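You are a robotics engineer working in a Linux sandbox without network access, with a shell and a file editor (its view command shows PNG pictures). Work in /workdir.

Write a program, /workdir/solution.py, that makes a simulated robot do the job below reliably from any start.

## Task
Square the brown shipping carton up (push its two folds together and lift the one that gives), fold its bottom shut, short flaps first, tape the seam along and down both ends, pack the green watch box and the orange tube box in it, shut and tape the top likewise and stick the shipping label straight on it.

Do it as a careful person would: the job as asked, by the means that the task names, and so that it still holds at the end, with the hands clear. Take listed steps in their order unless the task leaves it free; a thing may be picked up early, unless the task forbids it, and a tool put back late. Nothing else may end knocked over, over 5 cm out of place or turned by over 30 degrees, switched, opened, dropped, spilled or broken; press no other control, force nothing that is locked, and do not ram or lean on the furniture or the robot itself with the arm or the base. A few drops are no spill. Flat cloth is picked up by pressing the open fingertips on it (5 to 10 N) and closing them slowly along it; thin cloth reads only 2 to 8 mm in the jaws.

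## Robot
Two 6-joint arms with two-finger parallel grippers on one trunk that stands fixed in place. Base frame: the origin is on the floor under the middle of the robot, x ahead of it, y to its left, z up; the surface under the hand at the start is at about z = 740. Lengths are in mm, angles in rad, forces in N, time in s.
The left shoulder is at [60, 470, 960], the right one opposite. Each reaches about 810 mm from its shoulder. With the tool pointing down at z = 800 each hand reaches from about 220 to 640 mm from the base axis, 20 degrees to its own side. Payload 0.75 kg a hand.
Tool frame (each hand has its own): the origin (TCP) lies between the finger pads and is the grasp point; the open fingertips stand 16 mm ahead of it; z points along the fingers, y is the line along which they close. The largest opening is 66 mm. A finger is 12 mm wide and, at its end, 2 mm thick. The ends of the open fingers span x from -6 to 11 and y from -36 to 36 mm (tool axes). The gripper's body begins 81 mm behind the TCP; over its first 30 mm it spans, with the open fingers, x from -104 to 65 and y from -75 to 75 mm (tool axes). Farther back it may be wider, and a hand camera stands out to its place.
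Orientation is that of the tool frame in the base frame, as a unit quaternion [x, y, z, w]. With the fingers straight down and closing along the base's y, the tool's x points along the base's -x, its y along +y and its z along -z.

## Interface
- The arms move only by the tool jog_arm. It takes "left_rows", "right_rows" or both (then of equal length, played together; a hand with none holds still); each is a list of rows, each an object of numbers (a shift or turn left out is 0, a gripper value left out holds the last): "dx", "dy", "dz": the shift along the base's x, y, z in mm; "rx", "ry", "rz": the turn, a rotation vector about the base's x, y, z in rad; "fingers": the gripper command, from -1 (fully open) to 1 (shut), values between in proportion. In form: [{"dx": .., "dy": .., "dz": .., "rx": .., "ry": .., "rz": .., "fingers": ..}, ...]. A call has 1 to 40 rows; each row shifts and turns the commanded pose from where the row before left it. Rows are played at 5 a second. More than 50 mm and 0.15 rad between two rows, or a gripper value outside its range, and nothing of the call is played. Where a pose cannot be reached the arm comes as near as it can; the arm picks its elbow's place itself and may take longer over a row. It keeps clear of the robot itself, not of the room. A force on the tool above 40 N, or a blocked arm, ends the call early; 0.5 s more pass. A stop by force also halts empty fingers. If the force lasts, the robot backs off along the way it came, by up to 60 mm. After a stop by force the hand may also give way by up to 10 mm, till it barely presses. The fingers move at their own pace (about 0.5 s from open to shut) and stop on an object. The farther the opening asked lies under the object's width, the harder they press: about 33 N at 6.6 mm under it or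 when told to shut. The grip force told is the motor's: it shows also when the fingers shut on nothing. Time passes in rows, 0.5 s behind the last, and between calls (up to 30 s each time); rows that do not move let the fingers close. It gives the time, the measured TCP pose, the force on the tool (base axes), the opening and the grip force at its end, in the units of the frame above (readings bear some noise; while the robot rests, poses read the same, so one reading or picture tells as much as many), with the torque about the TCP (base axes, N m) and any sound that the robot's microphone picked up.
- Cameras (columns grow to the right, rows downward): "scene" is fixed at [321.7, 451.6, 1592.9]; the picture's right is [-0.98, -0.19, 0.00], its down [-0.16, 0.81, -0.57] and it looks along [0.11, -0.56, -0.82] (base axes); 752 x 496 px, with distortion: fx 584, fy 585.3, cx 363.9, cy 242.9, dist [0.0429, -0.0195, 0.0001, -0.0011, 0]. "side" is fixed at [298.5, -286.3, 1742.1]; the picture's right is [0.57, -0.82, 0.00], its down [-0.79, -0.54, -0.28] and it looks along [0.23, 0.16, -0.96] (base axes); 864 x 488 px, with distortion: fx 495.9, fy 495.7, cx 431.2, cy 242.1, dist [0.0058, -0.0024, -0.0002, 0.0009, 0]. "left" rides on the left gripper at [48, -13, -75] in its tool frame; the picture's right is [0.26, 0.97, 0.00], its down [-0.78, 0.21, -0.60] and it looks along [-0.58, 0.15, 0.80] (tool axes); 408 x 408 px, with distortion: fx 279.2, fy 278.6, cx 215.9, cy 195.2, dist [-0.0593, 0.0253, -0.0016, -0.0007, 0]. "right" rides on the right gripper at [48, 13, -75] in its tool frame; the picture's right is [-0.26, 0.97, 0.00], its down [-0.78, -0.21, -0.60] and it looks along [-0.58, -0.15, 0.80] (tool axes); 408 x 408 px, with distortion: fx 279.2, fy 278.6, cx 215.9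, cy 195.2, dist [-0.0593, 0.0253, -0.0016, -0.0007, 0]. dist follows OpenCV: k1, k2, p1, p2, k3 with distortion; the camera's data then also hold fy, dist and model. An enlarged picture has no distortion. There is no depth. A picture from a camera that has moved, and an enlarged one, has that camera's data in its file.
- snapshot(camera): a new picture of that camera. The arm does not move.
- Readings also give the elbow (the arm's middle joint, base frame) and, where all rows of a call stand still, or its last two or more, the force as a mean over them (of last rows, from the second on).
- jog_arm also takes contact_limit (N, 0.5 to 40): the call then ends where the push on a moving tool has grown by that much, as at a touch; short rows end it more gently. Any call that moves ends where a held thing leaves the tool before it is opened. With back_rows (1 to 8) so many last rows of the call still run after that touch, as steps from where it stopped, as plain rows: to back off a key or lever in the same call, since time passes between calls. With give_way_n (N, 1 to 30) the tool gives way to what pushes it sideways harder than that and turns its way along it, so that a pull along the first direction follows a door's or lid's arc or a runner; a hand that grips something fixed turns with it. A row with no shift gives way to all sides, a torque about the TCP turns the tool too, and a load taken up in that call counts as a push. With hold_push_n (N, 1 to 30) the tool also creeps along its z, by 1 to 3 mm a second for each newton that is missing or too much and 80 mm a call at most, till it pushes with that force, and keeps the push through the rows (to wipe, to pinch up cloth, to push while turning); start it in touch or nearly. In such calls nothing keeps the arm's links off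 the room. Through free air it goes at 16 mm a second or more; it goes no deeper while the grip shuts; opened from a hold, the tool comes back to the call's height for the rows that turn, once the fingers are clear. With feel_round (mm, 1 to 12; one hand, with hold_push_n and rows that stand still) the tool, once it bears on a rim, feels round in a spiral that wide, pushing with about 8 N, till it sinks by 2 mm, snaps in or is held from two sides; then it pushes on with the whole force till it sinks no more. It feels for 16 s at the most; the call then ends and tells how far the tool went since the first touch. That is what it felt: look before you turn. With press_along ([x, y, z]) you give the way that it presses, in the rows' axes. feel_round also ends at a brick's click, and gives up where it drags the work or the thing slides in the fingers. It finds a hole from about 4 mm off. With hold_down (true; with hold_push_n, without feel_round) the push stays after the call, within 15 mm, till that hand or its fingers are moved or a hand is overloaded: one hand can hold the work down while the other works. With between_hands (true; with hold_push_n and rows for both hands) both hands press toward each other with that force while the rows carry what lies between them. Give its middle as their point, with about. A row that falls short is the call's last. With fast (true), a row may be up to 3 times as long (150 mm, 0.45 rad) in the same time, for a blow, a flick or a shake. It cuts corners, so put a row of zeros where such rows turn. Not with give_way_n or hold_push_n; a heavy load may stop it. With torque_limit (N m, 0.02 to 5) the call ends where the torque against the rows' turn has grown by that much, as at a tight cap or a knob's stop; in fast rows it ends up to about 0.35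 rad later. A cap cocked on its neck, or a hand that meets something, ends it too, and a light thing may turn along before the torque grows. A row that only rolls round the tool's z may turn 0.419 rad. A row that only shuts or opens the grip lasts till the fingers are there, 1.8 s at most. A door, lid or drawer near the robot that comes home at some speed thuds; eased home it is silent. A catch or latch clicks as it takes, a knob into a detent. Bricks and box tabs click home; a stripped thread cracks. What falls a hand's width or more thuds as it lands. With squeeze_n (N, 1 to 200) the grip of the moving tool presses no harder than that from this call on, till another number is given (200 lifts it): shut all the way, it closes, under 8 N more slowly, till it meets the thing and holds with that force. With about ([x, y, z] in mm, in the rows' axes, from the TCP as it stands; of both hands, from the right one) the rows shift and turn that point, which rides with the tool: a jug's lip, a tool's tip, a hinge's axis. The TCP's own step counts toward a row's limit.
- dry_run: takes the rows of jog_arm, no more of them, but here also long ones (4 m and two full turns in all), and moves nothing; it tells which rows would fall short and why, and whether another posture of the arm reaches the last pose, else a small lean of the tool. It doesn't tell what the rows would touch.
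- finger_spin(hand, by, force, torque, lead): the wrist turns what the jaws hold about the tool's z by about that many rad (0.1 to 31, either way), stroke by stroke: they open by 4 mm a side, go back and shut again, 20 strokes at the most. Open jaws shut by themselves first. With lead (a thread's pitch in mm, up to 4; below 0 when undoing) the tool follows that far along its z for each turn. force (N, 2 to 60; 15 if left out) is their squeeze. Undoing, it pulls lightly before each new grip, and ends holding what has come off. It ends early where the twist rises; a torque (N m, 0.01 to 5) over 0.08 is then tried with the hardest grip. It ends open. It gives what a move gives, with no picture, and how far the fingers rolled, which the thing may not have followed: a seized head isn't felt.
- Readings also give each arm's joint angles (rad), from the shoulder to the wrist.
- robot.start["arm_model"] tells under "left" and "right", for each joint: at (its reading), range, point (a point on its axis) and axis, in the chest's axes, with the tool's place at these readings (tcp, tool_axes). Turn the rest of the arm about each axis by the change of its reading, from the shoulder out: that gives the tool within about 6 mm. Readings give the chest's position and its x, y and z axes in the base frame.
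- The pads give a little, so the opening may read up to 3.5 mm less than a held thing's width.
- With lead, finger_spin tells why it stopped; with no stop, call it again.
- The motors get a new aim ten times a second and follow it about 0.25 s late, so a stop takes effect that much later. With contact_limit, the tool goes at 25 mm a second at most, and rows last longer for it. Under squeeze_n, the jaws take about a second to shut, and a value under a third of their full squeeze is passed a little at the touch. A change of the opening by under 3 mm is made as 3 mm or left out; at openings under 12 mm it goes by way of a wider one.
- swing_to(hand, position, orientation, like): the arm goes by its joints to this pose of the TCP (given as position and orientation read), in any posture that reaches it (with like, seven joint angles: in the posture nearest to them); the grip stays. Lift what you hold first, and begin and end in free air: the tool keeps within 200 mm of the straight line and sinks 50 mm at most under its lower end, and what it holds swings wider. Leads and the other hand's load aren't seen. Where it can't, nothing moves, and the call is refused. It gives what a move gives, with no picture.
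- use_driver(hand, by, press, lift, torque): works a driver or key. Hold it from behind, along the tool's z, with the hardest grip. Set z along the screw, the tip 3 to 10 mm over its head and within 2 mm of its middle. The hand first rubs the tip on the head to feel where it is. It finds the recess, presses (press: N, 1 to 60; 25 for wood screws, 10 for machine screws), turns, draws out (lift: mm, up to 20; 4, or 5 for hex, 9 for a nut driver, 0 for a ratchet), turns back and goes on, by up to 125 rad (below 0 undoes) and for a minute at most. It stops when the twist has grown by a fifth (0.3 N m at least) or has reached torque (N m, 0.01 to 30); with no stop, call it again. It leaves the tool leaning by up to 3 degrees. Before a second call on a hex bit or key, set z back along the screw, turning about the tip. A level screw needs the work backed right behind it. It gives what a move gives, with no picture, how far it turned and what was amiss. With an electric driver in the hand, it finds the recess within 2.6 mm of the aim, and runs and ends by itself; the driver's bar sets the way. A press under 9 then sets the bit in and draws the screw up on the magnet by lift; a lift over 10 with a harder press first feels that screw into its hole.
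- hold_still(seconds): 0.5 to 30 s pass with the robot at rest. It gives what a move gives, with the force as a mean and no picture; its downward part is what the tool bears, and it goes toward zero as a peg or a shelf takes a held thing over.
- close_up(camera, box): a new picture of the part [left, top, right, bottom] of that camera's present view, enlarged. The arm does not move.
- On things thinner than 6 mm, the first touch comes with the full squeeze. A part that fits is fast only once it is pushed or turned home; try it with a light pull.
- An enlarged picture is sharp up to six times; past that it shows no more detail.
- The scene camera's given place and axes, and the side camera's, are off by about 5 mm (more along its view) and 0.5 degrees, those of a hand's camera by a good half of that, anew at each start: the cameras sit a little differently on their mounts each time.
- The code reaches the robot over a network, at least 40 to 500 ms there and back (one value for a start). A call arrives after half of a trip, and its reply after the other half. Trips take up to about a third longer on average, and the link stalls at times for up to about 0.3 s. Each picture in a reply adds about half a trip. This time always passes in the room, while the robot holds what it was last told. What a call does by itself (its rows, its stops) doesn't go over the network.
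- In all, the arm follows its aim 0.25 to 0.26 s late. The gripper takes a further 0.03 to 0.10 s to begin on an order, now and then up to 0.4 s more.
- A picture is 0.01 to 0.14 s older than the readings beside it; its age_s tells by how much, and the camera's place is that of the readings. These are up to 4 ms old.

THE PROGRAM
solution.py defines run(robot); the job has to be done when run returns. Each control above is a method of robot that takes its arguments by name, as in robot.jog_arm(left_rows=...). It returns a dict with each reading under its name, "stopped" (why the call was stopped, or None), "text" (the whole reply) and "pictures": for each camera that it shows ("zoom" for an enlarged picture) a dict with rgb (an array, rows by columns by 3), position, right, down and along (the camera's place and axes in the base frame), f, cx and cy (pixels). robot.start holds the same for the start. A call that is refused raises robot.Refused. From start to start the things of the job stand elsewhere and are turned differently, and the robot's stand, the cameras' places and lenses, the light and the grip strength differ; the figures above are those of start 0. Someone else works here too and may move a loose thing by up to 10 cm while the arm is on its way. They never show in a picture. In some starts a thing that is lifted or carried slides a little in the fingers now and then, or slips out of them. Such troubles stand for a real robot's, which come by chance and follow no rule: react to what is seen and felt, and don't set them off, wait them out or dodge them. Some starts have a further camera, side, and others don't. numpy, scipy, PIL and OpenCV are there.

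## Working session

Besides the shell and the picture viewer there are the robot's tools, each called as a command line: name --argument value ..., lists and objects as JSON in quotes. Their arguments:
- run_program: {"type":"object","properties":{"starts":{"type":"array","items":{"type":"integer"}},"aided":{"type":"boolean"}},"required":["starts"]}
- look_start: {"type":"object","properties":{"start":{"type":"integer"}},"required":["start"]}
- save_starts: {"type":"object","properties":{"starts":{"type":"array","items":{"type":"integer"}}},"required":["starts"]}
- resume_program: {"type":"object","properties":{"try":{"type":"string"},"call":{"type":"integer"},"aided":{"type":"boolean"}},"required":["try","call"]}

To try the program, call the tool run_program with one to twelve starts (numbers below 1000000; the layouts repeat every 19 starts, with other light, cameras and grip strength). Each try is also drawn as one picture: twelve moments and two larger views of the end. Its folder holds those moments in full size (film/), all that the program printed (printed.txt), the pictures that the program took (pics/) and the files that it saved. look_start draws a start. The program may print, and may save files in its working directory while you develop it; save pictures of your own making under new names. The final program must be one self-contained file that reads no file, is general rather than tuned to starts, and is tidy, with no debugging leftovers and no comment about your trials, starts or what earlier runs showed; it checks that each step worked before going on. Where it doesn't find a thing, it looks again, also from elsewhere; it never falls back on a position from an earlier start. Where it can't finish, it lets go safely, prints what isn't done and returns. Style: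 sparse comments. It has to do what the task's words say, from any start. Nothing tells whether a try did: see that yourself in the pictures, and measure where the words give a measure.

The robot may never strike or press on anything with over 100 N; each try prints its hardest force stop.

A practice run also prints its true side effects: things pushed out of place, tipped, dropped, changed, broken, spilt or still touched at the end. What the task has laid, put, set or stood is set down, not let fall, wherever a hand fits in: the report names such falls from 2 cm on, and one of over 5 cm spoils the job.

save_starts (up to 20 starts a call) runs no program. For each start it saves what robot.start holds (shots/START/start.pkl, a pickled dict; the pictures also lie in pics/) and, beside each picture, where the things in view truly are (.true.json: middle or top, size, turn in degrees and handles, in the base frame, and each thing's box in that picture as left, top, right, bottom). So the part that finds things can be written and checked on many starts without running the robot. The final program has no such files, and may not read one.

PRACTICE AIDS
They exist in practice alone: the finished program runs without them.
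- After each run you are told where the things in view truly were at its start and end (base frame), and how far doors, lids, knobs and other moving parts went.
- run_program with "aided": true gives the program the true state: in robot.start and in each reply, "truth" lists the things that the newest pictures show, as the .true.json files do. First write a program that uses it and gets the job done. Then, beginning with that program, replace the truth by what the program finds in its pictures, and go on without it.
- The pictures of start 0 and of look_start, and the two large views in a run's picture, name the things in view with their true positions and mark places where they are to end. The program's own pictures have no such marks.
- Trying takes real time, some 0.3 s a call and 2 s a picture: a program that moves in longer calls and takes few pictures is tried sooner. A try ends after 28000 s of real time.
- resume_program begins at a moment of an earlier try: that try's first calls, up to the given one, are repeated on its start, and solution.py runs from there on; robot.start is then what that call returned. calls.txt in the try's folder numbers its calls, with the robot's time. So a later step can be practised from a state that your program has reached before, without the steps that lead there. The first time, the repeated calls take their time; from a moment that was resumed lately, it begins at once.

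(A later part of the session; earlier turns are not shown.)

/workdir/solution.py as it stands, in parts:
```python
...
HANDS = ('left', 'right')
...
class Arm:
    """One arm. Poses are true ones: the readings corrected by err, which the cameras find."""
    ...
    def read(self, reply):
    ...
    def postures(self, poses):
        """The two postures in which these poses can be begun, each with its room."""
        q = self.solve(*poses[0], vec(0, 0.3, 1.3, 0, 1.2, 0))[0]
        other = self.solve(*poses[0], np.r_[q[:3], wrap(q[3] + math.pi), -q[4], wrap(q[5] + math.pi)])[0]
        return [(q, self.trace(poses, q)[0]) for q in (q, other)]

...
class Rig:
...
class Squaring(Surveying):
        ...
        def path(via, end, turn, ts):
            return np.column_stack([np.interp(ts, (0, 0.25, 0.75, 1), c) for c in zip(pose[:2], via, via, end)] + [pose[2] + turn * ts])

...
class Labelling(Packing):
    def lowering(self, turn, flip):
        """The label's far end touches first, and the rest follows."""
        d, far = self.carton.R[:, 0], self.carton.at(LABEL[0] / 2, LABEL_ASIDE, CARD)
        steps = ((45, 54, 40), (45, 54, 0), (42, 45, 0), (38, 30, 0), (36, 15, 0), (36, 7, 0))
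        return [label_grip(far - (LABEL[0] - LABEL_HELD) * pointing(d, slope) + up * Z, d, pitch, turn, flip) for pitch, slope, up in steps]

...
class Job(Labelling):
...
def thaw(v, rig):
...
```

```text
truly, at the end (base frame, mm): brown shipping carton middle [367.0, -123.0, 795.0], turned 0.0 degrees; green watch box middle [363.0, -221.0, 768.0], turned 106.0 degrees; brown shipping carton inside top [366.0, -200.0, 748.0], turned 0.0 degrees; orange tube box middle [456.0, 17.0, 768.0], turned -176.0 degrees; shipping label middle [566.0, 10.0, 815.0], turned -83.0 degrees; brown shipping carton back top flap middle [370.0, -299.0, 879.0], turned to -34.8 degrees (shut 90.0, open 0.0); brown shipping carton left top flap middle [261.0, -200.0, 882.0], turned to 0.0 degrees (shut 90.0, open 0.0); brown shipping carton back wall middle [370.0, -277.0, 795.0], turned to 91.4 degrees (shut 90.0, open 0.0); brown shipping carton right top flap middle [475.0, -200.0, 882.0], turned to 0.0 degrees (shut 90.0, open 0.0); brown shipping carton left wall middle [261.0, -200.0, 795.0], turned to 88.6 degrees (shut 90.0, open 0.0); brown shipping carton front top flap middle [367.0, -103.0, 880.0], turned to -32.7 degrees (shut 90.0, open 0.0); brown shipping carton back bottom flap middle [370.0, -239.0, 742.0], turned to 90.2 degrees (shut 90.0, open 0.0); brown shipping carton left bottom flap middle [300.0, -199.0, 746.0], turned to 89.9 degrees (shut 90.0, open 0.0); brown shipping carton right wall middle [475.0, -200.0, 795.0], turned to 88.6 degrees (shut 90.0, open 0.0); brown shipping carton right bottom flap middle [437.0, -201.0, 746.0], turned to 89.9 degrees (shut 90.0, open 0.0); brown shipping carton front bottom flap middle [367.0, -161.0, 742.0], turned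 to 90.2 degrees (shut 90.0, open 0.0)
truly, parts that move: brown shipping carton left top flap turns from 90 (shut) to 0 (open) degrees: 0 at the start, 0 to 0 on the way, 0 at the end; brown shipping carton left wall turns from 90 (shut) to 0 (open) degrees: 2 at the start, 2 to 135 on the way, 88.6 at the end; brown shipping carton front top flap turns from 90 (shut) to 0 (open) degrees: 0 at the start, -67.4 to 7.1 on the way, -32.7 at the end; brown shipping carton back top flap turns from 90 (shut) to 0 (open) degrees: 0 at the start, -74 to 6.7 on the way, -34.8 at the end; brown shipping carton back wall turns from 90 (shut) to 0 (open) degrees: 178 at the start, 45 to 178 on the way, 91.4 at the end; brown shipping carton left bottom flap turns from 90 (shut) to 0 (open) degrees: 0 at the start, 0 to 166.3 on the way, 89.9 at the end; brown shipping carton front bottom flap turns from 90 (shut) to 0 (open) degrees: 0 at the start, -7.8 to 90.4 on the way, 90.2 at the end; brown shipping carton right top flap turns from 90 (shut) to 0 (open) degrees: -0 at the start, -0 to -0 on the way, 0 at the end

start 104: the program ran to its end; ended at 1468 s after 917 calls; force stops 0; side effects: none; picture: runs/091_start104/film.png
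truly, at the start (base frame, mm): brown shipping carton middle [399.0, -127.0, 742.0], turned -52.0 degrees; green watch box middle [382.0, 108.0, 770.0], turned 179.0 degrees; brown shipping carton inside top [362.0, -156.0, 818.0], turned -52.0 degrees; orange tube box middle [473.0, 160.0, 768.0], turned -76.0 degrees; shipping label middle [566.0, 126.0, 815.0], turned -82.0 degrees; brown shipping carton front bottom flap middle [327.0, -183.0, 742.0], turned to 0.0 degrees (shut 90.0, open 0.0); brown shipping carton left bottom flap middle [312.0, -156.0, 748.0], turned to 0.0 degrees (shut 90.0, open 0.0); brown shipping carton back bottom flap middle [418.0, -301.0, 751.0], turned to 0.0 degrees (shut 90.0, open 0.0); brown shipping carton left wall middle [381.0, -103.0, 748.0], turned to 2.0 degrees (shut 90.0, open 0.0); brown shipping carton back wall middle [491.0, -246.0, 751.0], turned to 178.0 degrees (shut 90.0, open 0.0); order board middle [381.0, 152.0, 744.0], turned -88.0 degrees; brown shipping carton right bottom flap middle [440.0, -323.0, 744.0], turned to -0.0 degrees (shut 90.0, open 0.0); brown shipping carton right wall middle [509.0, -270.0, 744.0], turned to 2.0 degrees (shut 90.0, open 0.0); brown shipping carton left top flap middle [450.0, -50.0, 748.0], turned to 0.0 degrees (shut 90.0, open 0.0); brown shipping carton front top flap middle [472.0, -71.0, 742.0], turned to 0.0 degrees (shut 90.0, open 0.0); brown shipping carton back top flap middle [563.0, -190.0, 751.0], turned to 0.0 degrees (shut 90.0, open 0.0)
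truly, at the end (base frame, mm): brown shipping carton middle [371.0, -19.0, 795.0], turned 0.0 degrees; green watch box middle [372.0, -110.0, 764.0], turned 92.0 degrees; brown shipping carton inside top [371.0, -96.0, 748.0], turned 0.0 degrees; orange tube box middle [370.0, -106.0, 804.0], turned -89.0 degrees; shipping label middle [557.0, 82.0, 813.0], turned -10.0 degrees; brown shipping carton back top flap middle [373.0, -135.0, 848.0], turned to 90.3 degrees (shut 90.0, open 0.0); brown shipping carton left top flap middle [303.0, -96.0, 842.0], turned to 92.7 degrees (shut 90.0, open 0.0); brown shipping carton back wall middle [373.0, -173.0, 795.0], turned to 90.9 degrees (shut 90.0, open 0.0); brown shipping carton front top flap middle [371.0, -57.0, 848.0], turned to 90.5 degrees (shut 90.0, open 0.0); brown shipping carton left wall middle [265.0, -96.0, 795.0], turned to 89.1 degrees (shut 90.0, open 0.0); brown shipping carton right top flap middle [441.0, -96.0, 843.0], turned to 91.8 degrees (shut 90.0, open 0.0); order board middle [381.0, 152.0, 744.0], turned -88.0 degrees; brown shipping carton back bottom flap middle [373.0, -135.0, 742.0], turned to 90.0 degrees (shut 90.0, open 0.0); brown shipping carton left bottom flap middle [303.0, -96.0, 745.0], turned to 89.7 degrees (shut 90.0, open 0.0); brown shipping carton right wall middle [479.0, -96.0, 795.0], turned to 89.1 degrees (shut 90.0, open 0.0)
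truly, parts that move: brown shipping carton front bottom flap turns from 90 (shut) to 0 (open) degrees: 0 at the start, -5.3 to 90.5 on the way, 90 at the end; brown shipping carton left bottom flap turns from 90 (shut) to 0 (open) degrees: 0 at the start, 0 to 166.2 on the way, 89.7 at the end; brown shipping carton back bottom flap turns from 90 (shut) to 0 (open) degrees: 0 at the start, -91.8 to 90.5 on the way, 90 at the end; brown shipping carton left wall turns from 90 (shut) to 0 (open) degrees: 2 at the start, 2 to 135 on the way, 89.1 at the end; brown shipping carton back wall turns from 90 (shut) to 0 (open) degrees: 178 at the start, 45 to 178 on the way, 90.9 at the end; brown shipping carton right bottom flap turns from 90 (shut) to 0 (open) degrees: -0 at the start, -0 to 167.5 on the way, 89.7 at the end; brown shipping carton right wall turns from 90 (shut) to 0 (open) degrees: 2 at the start, 2 to 135 on the way, 89.1 at the end; brown shipping carton left top flap turns from 90 (shut) to 0 (open) degrees: 0 at the start, 0 to 168.4 on the way, 92.7 at the end

start 109: the program ran to its end; ended at 1420 s after 813 calls; force stops 0; side effects: none; picture: runs/091_start109/film.png
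truly, at the start (base frame, mm): brown shipping carton middle [433.0, -174.0, 742.0], turned -57.0 degrees; green watch box middle [378.0, 88.0, 770.0], turned -172.0 degrees; brown shipping carton inside top [394.0, -200.0, 818.0], turned -57.0 degrees; orange tube box middle [463.0, 112.0, 768.0], turned -89.0 degrees; shipping label middle [626.0, 95.0, 815.0], turned -91.0 degrees; brown shipping carton back bottom flap middle [440.0, -349.0, 751.0], turned to 0.0 degrees (shut 90.0, open 0.0); brown shipping carton back wall middle [516.0, -299.0, 751.0], turned to 178.0 degrees (shut 90.0, open 0.0); brown shipping carton front bottom flap middle [357.0, -224.0, 742.0], turned to 0.0 degrees (shut 90.0, open 0.0); brown shipping carton left bottom flap middle [344.0, -197.0, 748.0], turned to 0.0 degrees (shut 90.0, open 0.0); brown shipping carton left wall middle [417.0, -149.0, 748.0], turned to 2.0 degrees (shut 90.0, open 0.0); brown shipping carton back top flap middle [592.0, -249.0, 751.0], turned to 0.0 degrees (shut 90.0, open 0.0); brown shipping carton front top flap middle [510.0, -124.0, 742.0], turned to 0.0 degrees (shut 90.0, open 0.0); brown shipping carton left top flap middle [490.0, -101.0, 748.0], turned to 0.0 degrees (shut 90.0, open 0.0); red tape gun middle [505.0, -546.0, 769.0], turned 9.0 degrees; order board middle [408.0, 125.0, 744.0], turned -88.0 degrees; carton leaflet middle [832.0, -210.0, 873.0], turned -80.0 degrees
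truly, at the end (base frame, mm): brown shipping carton middle [393.0, -23.0, 795.0], turned -1.0 degrees; green watch box middle [392.0, -118.0, 764.0], turned 91.0 degrees; brown shipping carton inside top [392.0, -100.0, 748.0], turned -1.0 degrees; orange tube box middle [391.0, -110.0, 804.0], turned -90.0 degrees; shipping label middle [394.0, -62.0, 850.0], turned -91.0 degrees; brown shipping carton back top flap middle [397.0, -139.0, 848.0], turned to 90.1 degrees (shut 90.0, open 0.0); brown shipping carton back wall middle [397.0, -177.0, 795.0], turned to 92.4 degrees (shut 90.0, open 0.0); brown shipping carton left top flap middle [326.0, -98.0, 844.0], turned to 90.0 degrees (shut 90.0, open 0.0); brown shipping carton right top flap middle [464.0, -103.0, 844.0], turned to 90.0 degrees (shut 90.0, open 0.0); brown shipping carton left wall middle [288.0, -99.0, 795.0], turned to 87.6 degrees (shut 90.0, open 0.0); brown shipping carton front top flap middle [392.0, -62.0, 848.0], turned to 90.3 degrees (shut 90.0, open 0.0); red tape gun middle [507.0, -551.0, 769.0], turned 7.0 degrees; brown shipping carton back bottom flap middle [397.0, -139.0, 742.0], turned to 90.0 degrees (shut 90.0, open 0.0); order board middle [408.0, 125.0, 744.0], turned -88.0 degrees; brown shipping carton left bottom flap middle [326.0, -98.0, 745.0], turned to 89.7 degrees (shut 90.0, open 0.0); brown shipping carton right wall middle [502.0, -102.0, 795.0], turned to 87.6 degrees (shut 90.0, open 0.0)
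truly, parts that move: brown shipping carton back bottom flap turns from 90 (shut) to 0 (open) degrees: 0 at the start, -95.9 to 90.4 on the way, 90 at the end; brown shipping carton back wall turns from 90 (shut) to 0 (open) degrees: 178 at the start, 45 to 178 on the way, 92.4 at the end; brown shipping carton front bottom flap turns from 90 (shut) to 0 (open) degrees: 0 at the start, -4.2 to 90 on the way, 90 at the end; brown shipping carton left bottom flap turns from 90 (shut) to 0 (open) degrees: 0 at the start, 0 to 166.7 on the way, 89.7 at the end; brown shipping carton left wall turns from 90 (shut) to 0 (open) degrees: 2 at the start, 2 to 135 on the way, 87.6 at the end; brown shipping carton back top flap turns from 90 (shut) to 0 (open) degrees: 0 at the start, -73.6 to 90.3 on the way, 90.1 at the end; brown shipping carton front top flap turns from 90 (shut) to 0 (open) degrees: 0 at the start, -69.3 to 90.3 on the way, 90.3 at the end; brown shipping carton left top flap turns from 90 (shut) to 0 (open) degrees: 0 at the start, 0 to 165.3 on the way, 90 at the end
```

```bash
cd /workdir; dev/lg "" "NO_SIDE|^== end|TROUBLE|GAVE|VISION|TAPE|askew|force on|thud|crack" | cut -c1-200
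```

```text
#### 091_start95
NO_SIDE True ['scene', 'right', 'left', 'side']
  VISION FAIL
  NOTE stopped in row 6 (right hand): the force on the tool passed its limit at 40 N (the readings are from after the stop); the commanded pose is now the measured one
TROUBLE the tape gun was held up
  NOTE stopped in row 5 (right hand): the force on the tool passed its limit at 40 N (the readings are from after the stop); the commanded pose is now the measured one
TROUBLE the right hand was held up (stopped in row 5 (right hand): the force on the tool passed its limit at 40 N (the readings are from after the stop); the commanded pose is now the measured one)
  NOTE stopped in row 4 (right hand): the force on the tool passed its limit at 44 N (the readings are from after the stop); the commanded pose is now the measured one
TROUBLE the right hand was held up (stopped in row 4 (right hand): the force on the tool passed its limit at 44 N (the readings are from after the stop); the commanded pose is now the measured one)
TROUBLE the right hand was held up (stopped in row 4 (right hand): the arm was blocked; the commanded pose is now the measured one)
TROUBLE the right hand was held up (stopped in row 3 (right hand): the arm was blocked; the commanded pose is now the measured one)
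  NOTE stopped in row 5 (right hand): the force on the tool passed its limit at 40 N (the readings are from after the stop); the commanded pose is now the measured one
TROUBLE the tape gun was held up
  NOTE stopped in row 4 (right hand): the force on the tool passed its limit at 45 N (the readings are from after the stop); the commanded pose is now the measured one
TROUBLE the right hand was held up (stopped in row 4 (right hand): the force on the tool passed its limit at 45 N (the readings are from after the stop); the commanded pose is now the measured one)
  NOTE stopped in row 4 (right hand): the force on the tool passed its limit at 40 N (the readings are from after the stop); the commanded pose is now the measured one
TROUBLE the right hand was held up (stopped in row 4 (right hand): the force on the tool passed its limit at 40 N (the readings are from after the stop); the commanded pose is now the measured one)
  NOTE stopped in row 5 (right hand): the force on the tool passed its limit at 40 N (the readings are from after the stop); the commanded pose is now the measured one
TROUBLE the right hand was held up (stopped in row 5 (right hand): the force on the tool passed its limit at 40 N (the readings are from after the stop); the commanded pose is now the measured one)
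  NOTE stopped in row 5 (right hand): the force on the tool passed its limit at 40 N (the readings are from after the stop); the commanded pose is now the measured one
GAVE UP the right hand was held up (stopped in row 5 (right hand): the force on the tool passed its limit at 40 N (the readings are from after the stop); the commanded pose is now the measured one)
  NOTE stopped in row 4 (right hand): the force on the tool passed its limit at 40 N (the readings are from after the stop); the commanded pose is now the measured one
  NOTE stopped in row 4 (right hand): the force on the tool passed its limit at 40 N (the readings are from after the stop); the commanded pose is now the measured one
#### 091_start96
NO_SIDE True ['scene', 'right', 'left', 'side']
  File "solution.py", line 2894, in run
    xrun(robot, Dev, 99, STATE)
    ~~~~^^^^^^^^^^^^^^^^^^^^^^^
  File "solution.py", line 2872, in xrun
    job.persist(step)
    ~~~~~~~~~~~^^^^^^
  File "solution.py", line 2548, in persist
    return step()
#### 091_start97
NO_SIDE False ['scene', 'right', 'left', 'side']
  TAPE (True,)
  TAPE (True,)
  planned ('askew', 0.27133160884829466)
== end t=1348 calls 749 cpu 70
#### 091_start98
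NO_SIDE True ['scene', 'right', 'left', 'side']
  VISION FAIL
  TAPE (True,)
  File "solution.py", line 2894, in run
    xrun(robot, Dev, 99, STATE)
    ~~~~^^^^^^^^^^^^^^^^^^^^^^^
  File "solution.py", line 2872, in xrun
    job.persist(step)
    ~~~~~~~~~~~^^^^^^
  File "solution.py", line 2548, in persist
    return step()
#### 091_start100
NO_SIDE False ['scene', 'right', 'left', 'side']
  NOTE stopped in row 2 (right hand): the force on the tool passed its limit at 42 N (the readings are from after the stop); the commanded pose is now the measured one
TROUBLE the flaps are not shut
  TAPE (True,)
  TAPE (True,)
  planned ('askew', 0.27133160884829466)
== end t=1594 calls 860 cpu 80
#### 091_start101
NO_SIDE True ['scene', 'right', 'left', 'side']
  TAPE (True,)
  TAPE (True,)
  planned ('askew', 0.008564922049464137)
== end t=1165 calls 688 cpu 52
#### 091_start102
NO_SIDE True ['scene', 'right', 'left', 'side']
  TAPE (True,)
  File "solution.py", line 2894, in run
    xrun(robot, Dev, 99, STATE)
    ~~~~^^^^^^^^^^^^^^^^^^^^^^^
  File "solution.py", line 2872, in xrun
    job.persist(step)
    ~~~~~~~~~~~^^^^^^
  File "solution.py", line 2548, in persist
    return step()
#### 091_start103
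NO_SIDE False ['scene', 'right', 'left', 'side']
  TAPE (True,)
TROUBLE the orange has been moved
TROUBLE the orange has been moved
TROUBLE the orange has been moved
TROUBLE the orange has been moved
TROUBLE the orange has been moved
TROUBLE the orange has been moved
TROUBLE the orange has been moved
TROUBLE the orange has been moved
TROUBLE the orange has been moved
GAVE UP the orange has been moved
#### 091_start104
NO_SIDE True ['scene', 'right', 'left', 'side']
  TAPE (True,)
  TAPE (True,)
  NOTE stopped in row 6 (right hand): the force on the tool changed by as much as was asked; the commanded pose now lies on the row's line, as far along as the tool got
TROUBLE the left hand was held up (None)
TROUBLE the left hand was held up (None)
TROUBLE the label is not to be seen
TROUBLE the label is not to be seen
TROUBLE the label is not to be seen
TROUBLE the label is not to be seen
TROUBLE the label is not to be seen
TROUBLE the label is not to be seen
TROUBLE the label is not to be seen
GAVE UP the label is not to be seen
#### 091_start109
NO_SIDE True ['scene', 'right', 'left', 'side']
  TAPE (True,)
  TAPE (True,)
  planned ('askew', -0.27133160884829466)
== end t=1420 calls 813 cpu 63
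```

```bash
cd /workdir; cat src/28_sight.py | sed -n 1,175p
```

```text
def sample(image, uv, order=1):
    return map_coordinates(image, [uv[..., 1], uv[..., 0]], order=order)


def ramp(value, low, high):
    return np.clip((value - low) / (high - low), 0, 1)


def on_table(pose, P):
    """Points of a thing that lies at pose (x, y, yaw); pose may be a stack of poses."""
    pose, P = np.asarray(pose, float), np.asarray(P, float)
    x, y, yaw = np.moveaxis(pose, -1, 0)[(..., *[None] * (P.ndim - 1))]
    c, s = np.cos(yaw), np.sin(yaw)
    return np.stack([x + c * P[..., 0] - s * P[..., 1], y + s * P[..., 0] + c * P[..., 1], TABLE + P[..., 2] + 0 * x], -1)


def raw_tones(cam):
    L = np.log(cv2.GaussianBlur(cam.rgb.astype(np.float32), (0, 0), 0.7) + 4)
    return np.dstack([L[..., 0] - L[..., 2], L[..., 1] - (L[..., 0] + L[..., 2]) / 2, L.mean(2)])


def table_tone(cam, free):
    uv = cam.project(corners(range(300, 620, 6), range(-600, 300, 6), (TABLE,)))
    u, v = uv[sample(free, uv, 0) > 0].round().astype(int).T
    tones = raw_tones(cam)[v, u] if len(u) > 150 else raw_tones(cam)[free > 0]
    return np.median(tones[tones[:, 0] < np.percentile(tones[:, 0], 15) + 0.15], 0)


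class View:
    """A picture's colours against the table's grey, each from 0 to 1, and its edges."""

    def __init__(self, cam, free, grey):
        self.cam, self.free, self.grey = cam, free, grey
        self.tones = tones = (raw_tones(cam) - grey).astype(np.float32)
        warm, green, light = np.moveaxis(tones, 2, 0)
        lit, pale = ramp(light, -2.2, -1.6), ramp(warm, 0.36, 0.24) * ramp(green, 0.2, 0.1)
        self.colours = {'brown': ramp(warm, 0.24, 0.4) * ramp(green, -0.2, -0.1) * ramp(green, 0.4, 0.3) * lit,
                        'orange': ramp(warm + 0.75 * np.minimum(light + 0.4, 0), 0.64, 0.76) * ramp(green, -0.25, -0.15) * lit,
                        'red': ramp(warm, 0.6, 0.9) * ramp(green, -0.2, -0.3) * lit,
                        'green': ramp(green - 0.25 * warm, 0.15, 0.3) * lit,
                        'white': ramp(light, -0.1, 0.25) * pale,
                        'dark': ramp(light, -0.15, -0.45) * pale}
        self.colours['card'] = self.colours['brown'] * (1 - self.colours['orange'])
        for name in GOODS:  # white letters break these colours up
            self.colours[name] = cv2.morphologyEx(self.colours[name], cv2.MORPH_CLOSE, np.ones((9, 9)))
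        gx, gy = (cv2.Sobel(tones * np.float32([1.5, 2.5, 1]), -1, *d, scale=1 / 8) for d in ((1, 0), (0, 1)))
        self.tensor = [(a * b).sum(2) for a, b in ((gx, gx), (gx, gy), (gy, gy))]

    def without(self, parts):
        view = copy.copy(self)
        view.free = self.free * ~paint(self.cam, parts, 2)
        return view

    def likeness(self, weights):
        return (weights.get('else', 0) + sum(w * self.colours[name] for name, w in weights.items() if name != 'else')) * self.free

    def contrast(self, P, along):
        """How clear an edge runs through each point, from 0 to 1, and whether the point shows."""
        uv = self.cam.project(P)
        t = self.cam.project(P + along) - uv
        xx, xy, yy = (sample(image, uv) for image in self.tensor)
        square = (t ** 2).sum(-1) + 1e-9
        across = (xx * t[..., 1] ** 2 - 2 * xy * t[..., 0] * t[..., 1] + yy * t[..., 0] ** 2) / square
        strength = np.sqrt(np.maximum(0, across - 2 * (xx + yy - across)))
        return strength / (strength + 0.06), sample(self.free, uv, 0)


def lines(ends, step=7):
    """Points along these lines, and their directions."""
    rows = [np.r_[p, unit(np.subtract(b, a))] for a, b in ends for p in np.linspace(a, b, int(math.dist(a, b) / step) + 2)[1:-1]]
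    return np.array(rows)


def block_edges(parts, step=7):
    first, second = np.array([(i, i | k) for k in (1, 2, 4) for i in range(8) if not i & k]).T
    A, D = parts[:, first].reshape(-1, 3), (parts[:, second] - parts[:, first]).reshape(-1, 3)
    length = np.linalg.norm(D, axis=1)
    count = np.where(length > 10, np.ceil(length / step), 0).astype(int)
    i = np.repeat(np.arange(len(A)), count)
    t = (np.arange(len(i)) - (np.cumsum(count) - count)[i] + 0.5) / count[i]
    return np.c_[A[i] + t[:, None] * D[i], D[i] / length[i, None]]


def circle(x, y, z, radius, count):
    return np.array([(x + radius * math.cos(a), y + radius * math.sin(a), z, -math.sin(a), math.cos(a), 0) for a in np.arange(count) * 2 * math.pi / count])


def hidden(eye, P, parts):
    """Which points lie behind these blocks."""
    axes = parts[:, 8:]
    spans = axes @ parts[:, :8].transpose(0, 2, 1)
    start, run = np.einsum('kij,nj->nki', axes, P), np.einsum('kij,nj->nki', axes, eye - P) + 1e-9
    t = np.stack([(spans.min(2) + 0.6 - start) / run, (spans.max(2) - 0.6 - start) / run])
    return (np.maximum(t.min(0).max(2), 0) < t.max(0).min(2)).any(1)


def poses_round(pose, step, turn, n, turns=None):
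    turns = n if turns is None else turns
    return pose + corners(*[np.arange(-k, k + 1) * d for k, d in ((n, step), (n, step), (turns, turn))])


class Model:
    """A thing's look. patches: (points, weights of the colours there); edges: points and directions; body: blocks that hide its edges."""

    def __init__(self, patches, edges, body=solids()):
        self.patches, self.edges, self.body = patches, edges, body
        self.radius = np.linalg.norm(edges[:, :2], axis=1).max()

    def colour_score(self, views, poses, thin=1):
        total = 0
        for P, weights in self.patches:
            P = P[::thin]
            for view in views:
                image = view.likeness(weights)
                total += np.concatenate([sample(image, view.cam.project(on_table(some, P)), int(thin == 1)).mean(1)
                                         for some in np.array_split(poses, len(poses) // 4000 + 1)])
        return total

    def resemblance(self, views, pose):
        """The share of the best possible colour score that the thing reaches, where it shows."""
        best = sum((max(0, *[w for name, w in weights.items() if name != 'else']) + weights.get('else', 0))
                   * sample(view.free, view.cam.project(on_table(pose, P)), 0).mean() for P, weights in self.patches for view in views)
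        return self.colour_score(views, pose[None])[0] / max(best, 0.05)

    def edge_score(self, views, poses):
        """The edges' clearness, summed over the views, and how much of them shows."""
        total, shown = 0, 0
        for view in views:
            middle = poses[len(poses) // 2]
            E = self.edges[~hidden(rot_z(-middle[2]) @ (view.cam.pos - on_table(middle, 0 * Z)), self.edges[:, :3], self.body)]
            P = on_table(poses, E[:, :3])
            clear, free = view.contrast(P, on_table(poses, E[:, :3] + E[:, 3:]) - P)
            total, shown = total + ((clear - 0.15) * free).mean(1), shown + free.mean(1)
        return total, shown

    def search(self, views, low, high, step, yaws):
        """The likeliest few poses in a region, by colour alone."""
        poses = corners(np.arange(low[0], high[0], step), np.arange(low[1], high[1], step), yaws)
        score, found = self.colour_score(views, poses, 3), []
        for _ in range(4):
            found.append(poses[score.argmax()])
            score[np.linalg.norm((poses - found[-1]) * (1, 1, self.radius), axis=1) < 3 * step] = -9
        return found

    def fit(self, views, guesses, reach=12.0):
        """The best pose near the guesses, the clearness of its edges there and how much of them shows."""
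        fits = []
        for pose in guesses:
            step = reach / 3
            while step > 0.2:
                poses = poses_round(pose, step, step / self.radius, 3 if step > 1.2 else 1)
                edges, shown = self.edge_score(views, poses) if step < 5 else (0, 0)
                score = self.colour_score(views, poses) + 2 * edges
                pose, step = poses[score.argmax()], step / 2
            fits.append((score.max(), pose, edges[score.argmax()] / max(shown[score.argmax()], 0.01), shown[score.argmax()]))
        return max(fits, key=lambda fit: fit[0])[1:]


def grid(x, y, z, step):
    return corners(*[np.linspace(a, b, max(2, round((b - a) / step) + 1)) for a, b in (x, y)], (z,))


def ring(x, y, z, step=20):
    P = corners(x, y, (z,))[[0, 1, 3, 2, 0]]
    return lines(zip(P, P[1:]), step)


def box_model(name, floor=BOARD[2], roll=0, pitch=0):
    """Its top is printed: half in its colour, half in white."""
    (x, y, z), R = GOODS[name] / 2, rot(vec(roll, pitch, 0))
    middle = (floor + z) * Z
    body = block(middle, R, GOODS[name])
    return Model([(middle + grid((3 - x, x - 3), (5, y - 2), z, 5) @ R.T, {name: 1.9, 'else': -0.4}),
```

```bash
cd /workdir; dev/lg 091_start103 "" | sed -n '/== 8/,$p' | cut -c1-190 | head -32; echo; dev/lg 091_start104 "" | sed -n '/== 12/,$p' | cut -c1-220 | head -30
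```

```text
== 8 pack the orange box t=968 calls 564 cpu 70
  match orange  [459  14] -177 views 3 clear 0.58 shown 1.9 like 0.89 err [3 0] -1
  planned ('orange', 3.2, ('left', array([-7.06,  0.  , 19.22]), array([-0.31, -0.  , -0.95]), array([ 370., -200.,    0.])))
  choose right slide room 20.0 (0, -1) [ 0.36 -0.06  2.22  0.82  0.96 -0.11]
  fit? views 3 clear 0.45 shown 2.0 err [1 1 0] 1 skew 1 [0 1 0 0]
  fit  views 3 clear 0.44 shown 2.9 err [0 0 0] 1 skew 1 [ 0  1  0 -1]
seen       t=997 op 65.8 65.5 [ 370 -204  848] yaw 0 tilt 0 skew -1 [  0 -33   0 -35] [90 90 90 90]
  match orange  [449  15] -176 views 2 clear 0.62 shown 0.4 like 0.83 err [-7  2] -1
  match orange  [444  14]  184 views 2 clear 0.65 shown 0.4 like 0.76 err [-12   0] -0
TROUBLE the orange has been moved
trouble    t=1005 L [ 95 215  14] [-5  5 -1] R [ -71 -177  234] [1 2 1] op 51.8 65.5 [ 370 -204  848] yaw 0 tilt 0 skew -1 [  0 -33   0 -35] [90 90 90 90]
  fit  views 3 clear 0.45 shown 3.0 err [0 1 0] 0 skew 1 [ 0  1  0 -1]
seen       t=1016 op 51.8 65.5 [ 370 -204  848] yaw 0 tilt 0 skew -1 [  0 -33   0 -35] [90 90 90 90]
  match orange  [459  14] -176 views 3 clear 0.62 shown 1.8 like 0.94 err [2 0] -1
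  planned ('orange', 6.5, ('left', array([-7.06,  0.  , 19.22]), array([-0.31, -0.  , -0.95]), array([ 370.  , -202.53,    0.01])))
  match orange  [444  14] -176 views 2 clear 0.64 shown 0.4 like 0.73 err [-12   1] -0
TROUBLE the orange has been moved
trouble    t=1032 L [ 96 217  13] [-5  5  0] R [ -72 -177  233] [2 0 0] op 51.8 65.5 [ 370 -204  848] yaw 0 tilt 0 skew -1 [  0 -33   0 -35] [90 90 90 90]
  fit  views 3 clear 0.44 shown 3.0 err [0 0 0] 1 skew 1 [ 0  1  0 -1]
seen       t=1042 R [-131 -109  260] [ 2 -1  1] op 51.8 65.5 [ 370 -204  848] yaw 0 tilt 0 skew -1 [  0 -33   0 -35] [90 90 90 90]
  match orange  [458  14] -176 views 3 clear 0.60 shown 1.9 like 0.90 err [2 0] -1
  planned ('orange', 6.5, ('left', array([-7.06,  0.  , 19.22]), array([-0.31, -0.  , -0.95]), array([ 370.  , -203.94,    0.01])))
  match orange  [444  15] -177 views 2 clear 0.65 shown 0.4 like 0.78 err [-12   1] -1
TROUBLE the orange has been moved
trouble    t=1057 L [ 96 215  13] [-5  6  0] R [ -71 -176  232] [-1 -1 -2] op 51.8 65.5 [ 370 -204  848] yaw 0 tilt 0 skew -1 [  0 -33   0 -35] [90 90 90 90]
  fit  views 3 clear 0.45 shown 3.0 err [0 0 0] 1 skew 1 [ 0  1  0 -1]
seen       t=1067 op 51.8 65.5 [ 370 -204  848] yaw 0 tilt 0 skew -1 [  0 -33   0 -35] [90 90 90 90]
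  match orange  [458  14] -177 views 3 clear 0.59 shown 1.9 like 0.91 err [2 0] -1
  planned ('orange', 6.5, ('left', array([-7.06,  0.  , 19.22]), array([-0.31, -0.  , -0.95]), array([ 370.  , -203.66,    0.01])))
  match orange  [448  16] -177 views 2 clear 0.65 shown 0.4 like 0.81 err [-8  3] -1
  match orange  [445  15]  185 views 2 clear 0.64 shown 0.4 like 0.76 err [-11   1] 0
TROUBLE the orange has been moved

== 12 stick the label on t=1086 calls 678 cpu 56
  match label   [564 124]    7 views 2 clear 0.65 shown 2.0 like 0.81 err [-2  1] -0
  choose left peel room 10.0 (15, -15, 1) [ 0.98  0.64  1.93 -2.16  0.96  1.14]
  match label   [564 122]    8 views 2 clear 0.50 shown 1.4 like 0.80 err [-2 -1] 1
at label   t=1108 L [147 218 -32] [0 0 1] R [  42 -219  154] [-1 -1 -1] op 24.1 65.9 [370 -97 848] yaw -0 tilt 0 skew -1 [92 90 93 90] [90 90 90 90]
pinched    t=1110 L [148 218 -28] [-5  4  9] R [  42 -219  154] [ 0 -1 -1] op 0.8 65.9 [370 -97 848] yaw -0 tilt 0 skew -1 [92 90 93 90] [90 90 90 90]
  MOVED label [ 30. -11.] yaw -85 tilt 58 z 912.0 t=1110
peeled     t=1115 L [194 211 104] [ 0  0 -2] R [  42 -219  154] [ 0  0 -1] op 0.1 65.9 [370 -97 848] yaw -0 tilt 0 skew -1 [92 90 93 90] [90 90 90 90]
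  fit  views 2 clear 0.40 shown 2.0 err [-1 -1  0] 1 skew 1 [-2  0 -3  0]
seen       t=1116 L [195 211 105] [ 1 -1 -2] R [ 36 -67 140] [-2 -2 -2] op 0.1 65.9 [370 -97 848] yaw -0 tilt 0 skew -1 [92 90 93 90] [90 90 90 90]
  MOVED label [-165. -197.] yaw -92 tilt 63 z 961.0 t=1116
TROUBLE the left hand was held up (None)
trouble    t=1121 L [  7  26 154] [-3  4 -1] R [ 36 -65 141] [-1 -1 -1] op 0.1 65.9 [370 -97 848] yaw -0 tilt 0 skew -1 [92 90 93 90] [90 90 90 90]
  MOVED label [-199. -181.] yaw -92 tilt 57 z 1078.0 t=1126
  MOVED label [-251.  248.] yaw -1 tilt 91 z 1051.0 t=1129
  fit  views 2 clear 0.37 shown 2.0 err [-1 -2  0] 1 skew 1 [-2  0 -3  0]
seen       t=1136 R [ 31 -45 104] [0 0 0] op 0.1 65.9 [370 -97 848] yaw -0 tilt 0 skew -1 [92 90 93 90] [90 90 90 90]
  match label   [349 -40]   -1 views 2 clear 0.14 shown 2.0 like -0.01 err [  37 -410] -90
  match label   [383 -54]    2 views 2 clear 0.03 shown 2.0 like 0.00 err [  73 -424] -87
  MOVED label [-12. -40.] yaw -4 tilt 128 z 856.0 t=1152
  MOVED label [ -8. -45.] yaw -7 tilt 153 z 822.0 t=1155
  match label   [565 116]   16 views 2 clear -0.11 shown 2.0 like 0.26 err [ 9 37] -63
  match label   [561 105]   72 views 2 clear 0.05 shown 2.0 like 0.46 err [ 4 25] -8
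TROUBLE the left hand was held up (None)
trouble    t=1163 R [  40 -220  155] [2 1 0] op 65.7 65.9 [370 -97 848] yaw -0 tilt 0 skew -1 [92 90 93 90] [90 90 90 90]
  fit  views 2 clear 0.38 shown 2.0 err [-1 -2  0] 1 skew 1 [-2  0 -3  0]
seen       t=1172 R [-23 -22 134] [2 3 2] op 65.7 65.9 [370 -97 848] yaw -0 tilt 0 skew -1 [92 90 93 90] [90 90 90 90]
  match label   [361 -39]    0 views 2 clear 0.12 shown 2.0 like -0.02 err [-195 -118] -79
  match label   [319 -85]    0 views 2 clear 0.23 shown 2.0 like 0.12 err [-237 -164] -79
  match label   [564 108]   18 views 2 clear -0.06 shown 2.0 like 0.39 err [ 7 29] -61
```

```bash
cd /workdir; cat > dev/ck.py <<'P'
import sys,pickle,zlib,glob,builtins
sys.path.insert(0,'/workdir')
import solution as S
from solution import *
print=builtins.print
def load(run,stage):
    d=pickle.loads(zlib.decompress(open(sorted(glob.glob('/workdir/runs/%s*'%run))[-1]+'/ck%02d.pkl'%stage,'rb').read()))
    job=Job.__new__(Job); rig=job.rig=Rig.__new__(Rig); rig.arms={h:Arm.__new__(Arm) for h in HANDS}
    for h,a in rig.arms.items(): a.name=h
    for h,a in rig.arms.items(): a.__dict__.update({k:thaw(v,rig) for k,v in d['arms'][h].items()})
    job.left=rig.left=rig.arms['left']; job.right=rig.right=rig.arms['right']
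    rig.fixed_err=d['fixed_err']; rig.fixed={n:thaw(c,rig) for n,c in d['fixed'].items()}
    for k,v in d['job'].items(): setattr(job,k,thaw(v,rig))
    return job
P
cat > /tmp/t.py <<'P'
exec(open('/workdir/dev/ck.py').read())
for run in ('091_start104','091_start109','091_start100','091_start101'):
    j=load(run,11); way=j.lowering(-15,1); print(run,j.carton.pose, j.left.err[:6])
    for q,room in j.left.postures(way): print('  ',q,round(room,2))
P
python3 /tmp/t.py; awk '$2>1114 && $2<1123' runs/091_start104/calls.txt; dev/lg 091_start109 "peel"; dev/lg 091_start100 "peel"; dev/lg 091_start101 "peel"
```

```text
091_start104 [370.12 -98.62   0.  ] [-0.01 -0.01  0.01  0.06  0.01 -0.  ]
   [ 1.26  0.57  1.21 -0.84  0.93 -0.09] 0.52
   [ 1.26  0.57  1.21  2.31 -0.95  3.05] -0.58
091_start109 [ 397.03 -103.91   -0.01] [-0.02  0.01 -0.01  0.06  0.04  0.03]
   [ 1.22  0.6   1.14 -0.8   0.89 -0.21] 0.5
   [ 1.22  0.6   1.14  2.35 -0.96  2.93] -0.51
091_start100 [ 363.81 -101.75   -0.01] [-0.01 -0.01 -0.    0.03  0.02 -0.  ]
   [ 1.27  0.56  1.23 -0.82  0.92 -0.09] 0.53
   [ 1.27  0.56  1.23  2.32 -0.96  3.05] -0.58
091_start101 [396.22 -99.69   0.03] [-0.01 -0.    0.    0.01  0.   -0.01]
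   [ 1.21  0.62  1.11 -0.77  0.96 -0.13] 0.48
   [ 1.21  0.62  1.11  2.37 -0.97  3.01] -0.53
694 1114.6 s jog_arm
695 1116.4 s jog_arm
696 1116.5 s close_up
697 1116.8 s snapshot
698 1119.4 s jog_arm
699 1120.3 s jog_arm
700 1121.2 s jog_arm
701 1122.4 s jog_arm
#### 091_start109
  choose left peel room 10.0 (15, -15, 1) [ 0.85  0.69  1.79 -2.41  0.75  1.13]
peeled     t=1361 L [217 197  78] [ 1 -1 -2] R [  60 -292  114] [ 0 -1  0] op 0.0 66.0 [ 394 -104  848] yaw -1 tilt 0 skew -2 [90 90 90 90] [90 90 90 90]
#### 091_start100
  choose left peel room 10.0 (15, -15, 1) [ 0.97  0.65  1.91 -2.15  0.93  1.12]
peeled     t=1523 L [194 218  78] [ 0 -1 -2] R [  92 -293  121] [1 0 0] op 0.0 65.7 [ 363 -101  848] yaw -1 tilt 0 skew -3 [90 90 90 90] [90 90 90 90]
#### 091_start101
  choose left peel room 10.0 (15, 0, 1) [ 0.84  0.62  1.96 -2.1   0.97  1.08]
peeled     t=1112 R [  45 -298  120] [1 0 0] op 0.1 66.0 [ 395 -100  848] yaw 2 tilt 0 skew -0 [90 89 90 90] [90 90 90 90]
```

```bash
cd /workdir; dev/lg 091_start95 "" | sed -n '/== 4/,$p' | cut -c1-200 | grep -v "^fold\|held thing" | head -48; echo; dev/lg 091_start100 "" | grep -B12 -A8 "force on" | cut -c1-200
```

```text
== 4 fold the long flaps of the bottom and tape them t=303 calls 162 cpu 20
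  choose right fold room 20.0 (0, 1, 0) [0.75 0.45 1.23 0.61 1.02 0.42]
  fit? views 1 clear 0.52 shown 0.7 err [0 0 0] -1 skew -0 [-2  1  2 -2]
creased    t=325 R [  3  70 126] [ 0  0 -2] op 0.0 0.0 [ 417 -103  922] yaw 3 tilt 0 skew 3 [ 90  21  90 -42] [0 0 0 2]
  fit  views 2 clear 0.50 shown 1.8 err [0 0 0] -1 skew -1 [-2  3  2 -2]
seen       t=329 R [-23   1 230] [2 1 0] op 0.0 65.6 [ 417 -103  922] yaw 3 tilt 0 skew 3 [ 90  21  90 -42] [0 0 0 2]
  choose left push room 20.0 (12, -1) [0.8  0.39 1.56 0.99 0.54 0.33]
  choose right push room 20.0 (0, 1) [ 0.07  0.47  1.97  1.47  1.44 -0.93]
  fit? views 1 clear 0.47 shown 0.9 err [0 0 0] -1 skew -1 [-2  3  2 -2]
palm       t=362 L [ -4 -14   1] [-2  4 12] R [ 20 -23   3] [ 0 -2 12] op 0.0 0.0 [ 419 -107  922] yaw 7 tilt 0 skew 1 [93 88 94 91] [0 2 0 0]
  fit  views 2 clear 0.47 shown 1.7 err [ 1 -2  0] 1 skew 1 [-3  2 -4 -1]
seen       t=366 L [ -4 -14   2] [-1  3 11] R [ -70 -177  127] [4 0 0] op 0.0 65.9 [ 419 -108  922] yaw 6 tilt 0 skew 1 [93 88 94 91] [0 1 0 1]
  match gun     [ 502 -507]   10 views 3 clear 0.68 shown 1.8 like 1.00 err [-3  0] -0
  match gun     [ 506 -514]   20 views 3 clear 0.70 shown 0.7 like 1.00 err [ 2 -7] 9
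gun        t=391 L [ -4 -15   2] [ 1  2 12] op 0.0 22.1 [ 419 -108  922] yaw 6 tilt 0 skew 1 [93 88 94 91] [0 1 0 1]
      roller [ 178 -449   24] off in gun [ 4 -2 -4] turn [-0.1  0.7 -0.3] T [-0.2  0.2  0.1] gauge 0.0
ready      t=401 L [ -4 -15   2] [-4  2 17] R [146   2 -61] [-9 -4 -6] op 0.0 22.1 [ 419 -108  922] yaw 7 tilt 0 skew 1 [93 88 94 91] [0 1 0 1]
      roller [140   8 -63] off in gun [ 1 -6 -6] turn [-0.2  1.3 -0.9] T [ 0.1  0.2 -0. ] gauge -6.6
  NOTE stopped in row 6 (right hand): the force on the tool passed its limit at 40 N (the readings are from after the stop); the commanded pose is now the measured one
TROUBLE the tape gun was held up
trouble    t=403 L [ -4 -14   3] [ 1 -1  5] R [ 117   -2 -122] [-5 -3 -6] op 0.0 23.0 [ 419 -109  922] yaw 7 tilt 0 skew 1 [90 87 91 90] [0 0 0 2]
      roller [ 119    6 -125] off in gun [ 3  2 -8] turn [-0.4  2.2  1.3] T [ 0.1 -0.1 -0.1] gauge -6.6
  NOTE stopped in row 5 (right hand): the force on the tool passed its limit at 40 N (the readings are from after the stop); the commanded pose is now the measured one
TROUBLE the right hand was held up (stopped in row 5 (right hand): the force on the tool passed its limit at 40 N (the readings are from after the stop); the commanded pose is now the measured one)
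trouble    t=406 L [ -4 -15   3] [0 1 2] R [ 178  -94 -146] [-10  -3  -5] op 0.0 22.4 [ 419 -109  922] yaw 7 tilt 0 skew 1 [90 87 90 89] [0 0 0 2]
      roller [ 175  -78 -153] off in gun [  2  -3 -17] turn [-0.9  4.9 -0.4] T [-0.   0.  -0.1] gauge -6.6
  NOTE stopped in row 4 (right hand): the force on the tool passed its limit at 44 N (the readings are from after the stop); the commanded pose is now the measured one
TROUBLE the right hand was held up (stopped in row 4 (right hand): the force on the tool passed its limit at 44 N (the readings are from after the stop); the commanded pose is now the measured one)
trouble    t=410 L [ -4 -14   4] [-2  2  2] R [ 197 -187 -162] [-6 -1 -5] op 0.0 22.1 [ 419 -110  922] yaw 7 tilt 0 skew 1 [90 86 90 88] [0 0 0 2]
      roller [ 181 -199 -155] off in gun [ -5 -15  14] turn [ 1.  -5.6 -4.5] T [0.2 0.1 0. ] gauge -6.6
  NOTE stopped in row 4 (right hand): the arm was blocked; the commanded pose is now the measured one
TROUBLE the right hand was held up (stopped in row 4 (right hand): the arm was blocked; the commanded pose is now the measured one)
trouble    t=413 L [ -4 -15   6] [-1  2  2] op 0.0 21.8 [ 420 -110  922] yaw 7 tilt 0 skew 1 [90 84 90 87] [0 0 0 2]
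      roller [ 167 -273 -132] off in gun [ -7 -16  17] turn [ 1.1 -6.3 -4.9] T [0.1 0.1 0. ] gauge -6.6
  NOTE stopped in row 3 (right hand): the arm was blocked; the commanded pose is now the measured one
TROUBLE the right hand was held up (stopped in row 3 (right hand): the arm was blocked; the commanded pose is now the measured one)
trouble    t=416 L [ -4 -15   8] [0 1 3] op 0.0 21.8 [ 420 -110  922] yaw 6 tilt 0 skew 1 [90 83 90 85] [0 0 0 3]
      roller [ 148 -284 -149] off in gun [ -6 -14  14] turn [ 1.  -5.5 -4.5] T [0.1 0.2 0. ] gauge -6.6
gun down   t=429 L [ -4 -15  12] [0 0 2] op 0.0 21.8 [ 420 -111  922] yaw 7 tilt 0 skew 1 [90 80 90 82] [0 0 0 3]
  fit  views 2 clear 0.47 shown 1.9 err [ 0 -1  0] -1 skew -1 [ 2  0 -2 -9]
seen       t=452 R [  -3 -188   12] [1 0 1] op 0.0 65.9 [418 -96 922] yaw 8 tilt 0 skew 3 [90 52 90 53] [2 2 0 1]
  choose left push room 20.0 (0, -1) [0.8  0.49 1.42 1.01 0.66 0.26]
  choose right push room 20.0 (0, 1) [ 0.39  0.31  1.63  0.89  1.13 -0.19]
  fit? views 2 clear 0.42 shown 0.6 err [-2 -2  0] -1 skew -1 [ 2  0 -2 -9]
palm       t=480 L [ -3 -18   2] [-2  4  8] R [ 21 -25   3] [3 2 9] op 0.0 0.0 [418 -95 922] yaw 8 tilt 0 skew 2 [90 87 90 90] [2 3 0 0]
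  fit  views 2 clear 0.43 shown 1.8 err [ 1 -1  0] -1 skew -0 [0 3 0 0]
seen       t=485 L [ -3 -18   2] [-2  4  8] R [-93  -8 200] [-5 -4 -4] op 0.0 65.9 [418 -96 922] yaw 8 tilt 0 skew 2 [90 87 90 90] [1 2 0 1]
  match gun     [ 505 -510]    4 views 3 clear 0.65 shown 2.1 like 0.99 err [-3 -1] -2

  match leaflet [ 807 -169]   -8 views 8 clear 0.48 shown 3.7 like 0.51 err [0 0] 0
  edge 234.0
== 1 square the carton t=113 calls 45 cpu 12
  match flat    [ 384 -203]  -83 views 3 clear 0.67 shown 2.9 like 0.99 err [0 0] 0
  flap 2 true -0.0
  planned (np.float64(7.662641453276478), array([ 440.  , -200.  ,   -1.47]))
  choose right rub room 12.0 (0, 180) [ 0.68  0.4   1.79  0.03  0.92 -0.99]
  match flat    [ 383 -203]  -83 views 2 clear 0.68 shown 1.5 like 1.00 err [0 0] -0
  match flat    [ 434 -200]  -80 views 3 clear 0.67 shown 2.9 like 1.00 err [0 1] 0
  choose right lever room 10.5 (52,) [ 0.91  0.08  2.57 -1.61  0.4  -2.44]
  choose left hold room 12.0 (-95, 52, 0.2) [ 1.02  0.9   1.1   0.2   0.48 -0.35]
  match flat    [ 434 -201]  -80 views 4 clear 0.67 shown 2.0 like 0.87 err [0 0] 0
  NOTE stopped in row 2 (right hand): the force on the tool passed its limit at 42 N (the readings are from after the stop); the commanded pose is now the measured one
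  match flat    [ 457 -192]  -73 views 3 clear 0.60 shown 2.9 like 0.98 err [1 0] 1
  flap 36 true 34.7
  planned (15, array([ 455.  , -185.  ,   -1.47]))
  choose right rub room 12.0 (0, 180) [ 0.61  0.59  1.46  0.03  1.06 -1.26]
  match flat    [ 457 -191]  -73 views 2 clear 0.61 shown 1.6 like 0.98 err [1 1] 1
  match flat    [ 448 -181]  -70 views 3 clear 0.44 shown 2.9 like 0.96 err [1 0] -2
  planned (np.float64(8.055066120079118), array([ 440.  , -185.  ,   -1.47]))
  choose right rub room 12.0 (0, 90) [0.64 0.58 1.47 0.03 1.06 0.3 ]
```

```bash
cd /workdir; dev/lg 091_start95 "" | grep -n "NOTE\|^==\|VISION" | cut -c1-250 | head -20; awk '$2>388 && $2<407' runs/091_start95/calls.txt | tr '\n' ';'; ls runs/091_start95/film runs/091_start95/pics | tail -30 | tr '\n' ' '
```

```text
3:== 0 find the things t=0 calls 0 cpu 0
16:== 1 square the carton t=89 calls 41 cpu 9
35:== 2 fold the far short flap of the bottom t=197 calls 97 cpu 12
56:  NOTE stopped in row 4 (right hand): the held thing left the tool; the commanded pose is now the measured one
58:  NOTE stopped in row 5 (right hand): the held thing left the tool; the commanded pose is now the measured one
63:  VISION FAIL
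65:== 3 fold the near short flap of the bottom t=251 calls 129 cpu 16
86:  NOTE stopped in row 4 (right hand): the held thing left the tool; the commanded pose is now the measured one
88:  NOTE stopped in row 4 (right hand): the held thing left the tool; the commanded pose is now the measured one
93:== 4 fold the long flaps of the bottom and tape them t=303 calls 162 cpu 20
132:  NOTE stopped in row 6 (right hand): the force on the tool passed its limit at 40 N (the readings are from after the stop); the commanded pose is now the measured one
136:  NOTE stopped in row 5 (right hand): the force on the tool passed its limit at 40 N (the readings are from after the stop); the commanded pose is now the measured one
140:  NOTE stopped in row 4 (right hand): the force on the tool passed its limit at 44 N (the readings are from after the stop); the commanded pose is now the measured one
144:  NOTE stopped in row 4 (right hand): the arm was blocked; the commanded pose is now the measured one
148:  NOTE stopped in row 3 (right hand): the arm was blocked; the commanded pose is now the measured one
181:  NOTE stopped in row 5 (right hand): the force on the tool passed its limit at 40 N (the readings are from after the stop); the commanded pose is now the measured one
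185:  NOTE stopped in row 4 (right hand): the force on the tool passed its limit at 45 N (the readings are from after the stop); the commanded pose is now the measured one
189:  NOTE stopped in row 4 (right hand): the force on the tool passed its limit at 40 N (the readings are from after the stop); the commanded pose is now the measured one
193:  NOTE stopped in row 5 (right hand): the force on the tool passed its limit at 40 N (the readings are from after the stop); the commanded pose is now the measured one
197:  NOTE stopped in row 5 (right hand): the force on the tool passed its limit at 40 N (the readings are from after the stop); the commanded pose is now the measured one
222 390.6 s jog_arm;223 392.6 s jog_arm;224 394.1 s swing_to;225 398.3 s jog_arm;226 399.3 s jog_arm;227 400.3 s jog_arm;228 401.1 s jog_arm;229 401.3 s snapshot;230 403.3 s jog_arm;231 404.8 s jog_arm;232 406.4 s jog_arm;248_right.json 248_right.png 263_right.json 263_right.png 292_zoom.json 292_zoom.png 293_right.json 293_right.png 296_zoom.json 296_zoom.png 297_right.json 297_right.png 318_zoom.json 318_zoom.png 319_right.json 319_right.png 321_zoom.json 321_zoom.png 322_left.json 322_left.png 323_right.json 323_right.png 327_zoom.json 327_zoom.png 328_left.json 328_left.png 329_right.json 329_right.png 347_right.json 347_right.png 
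```

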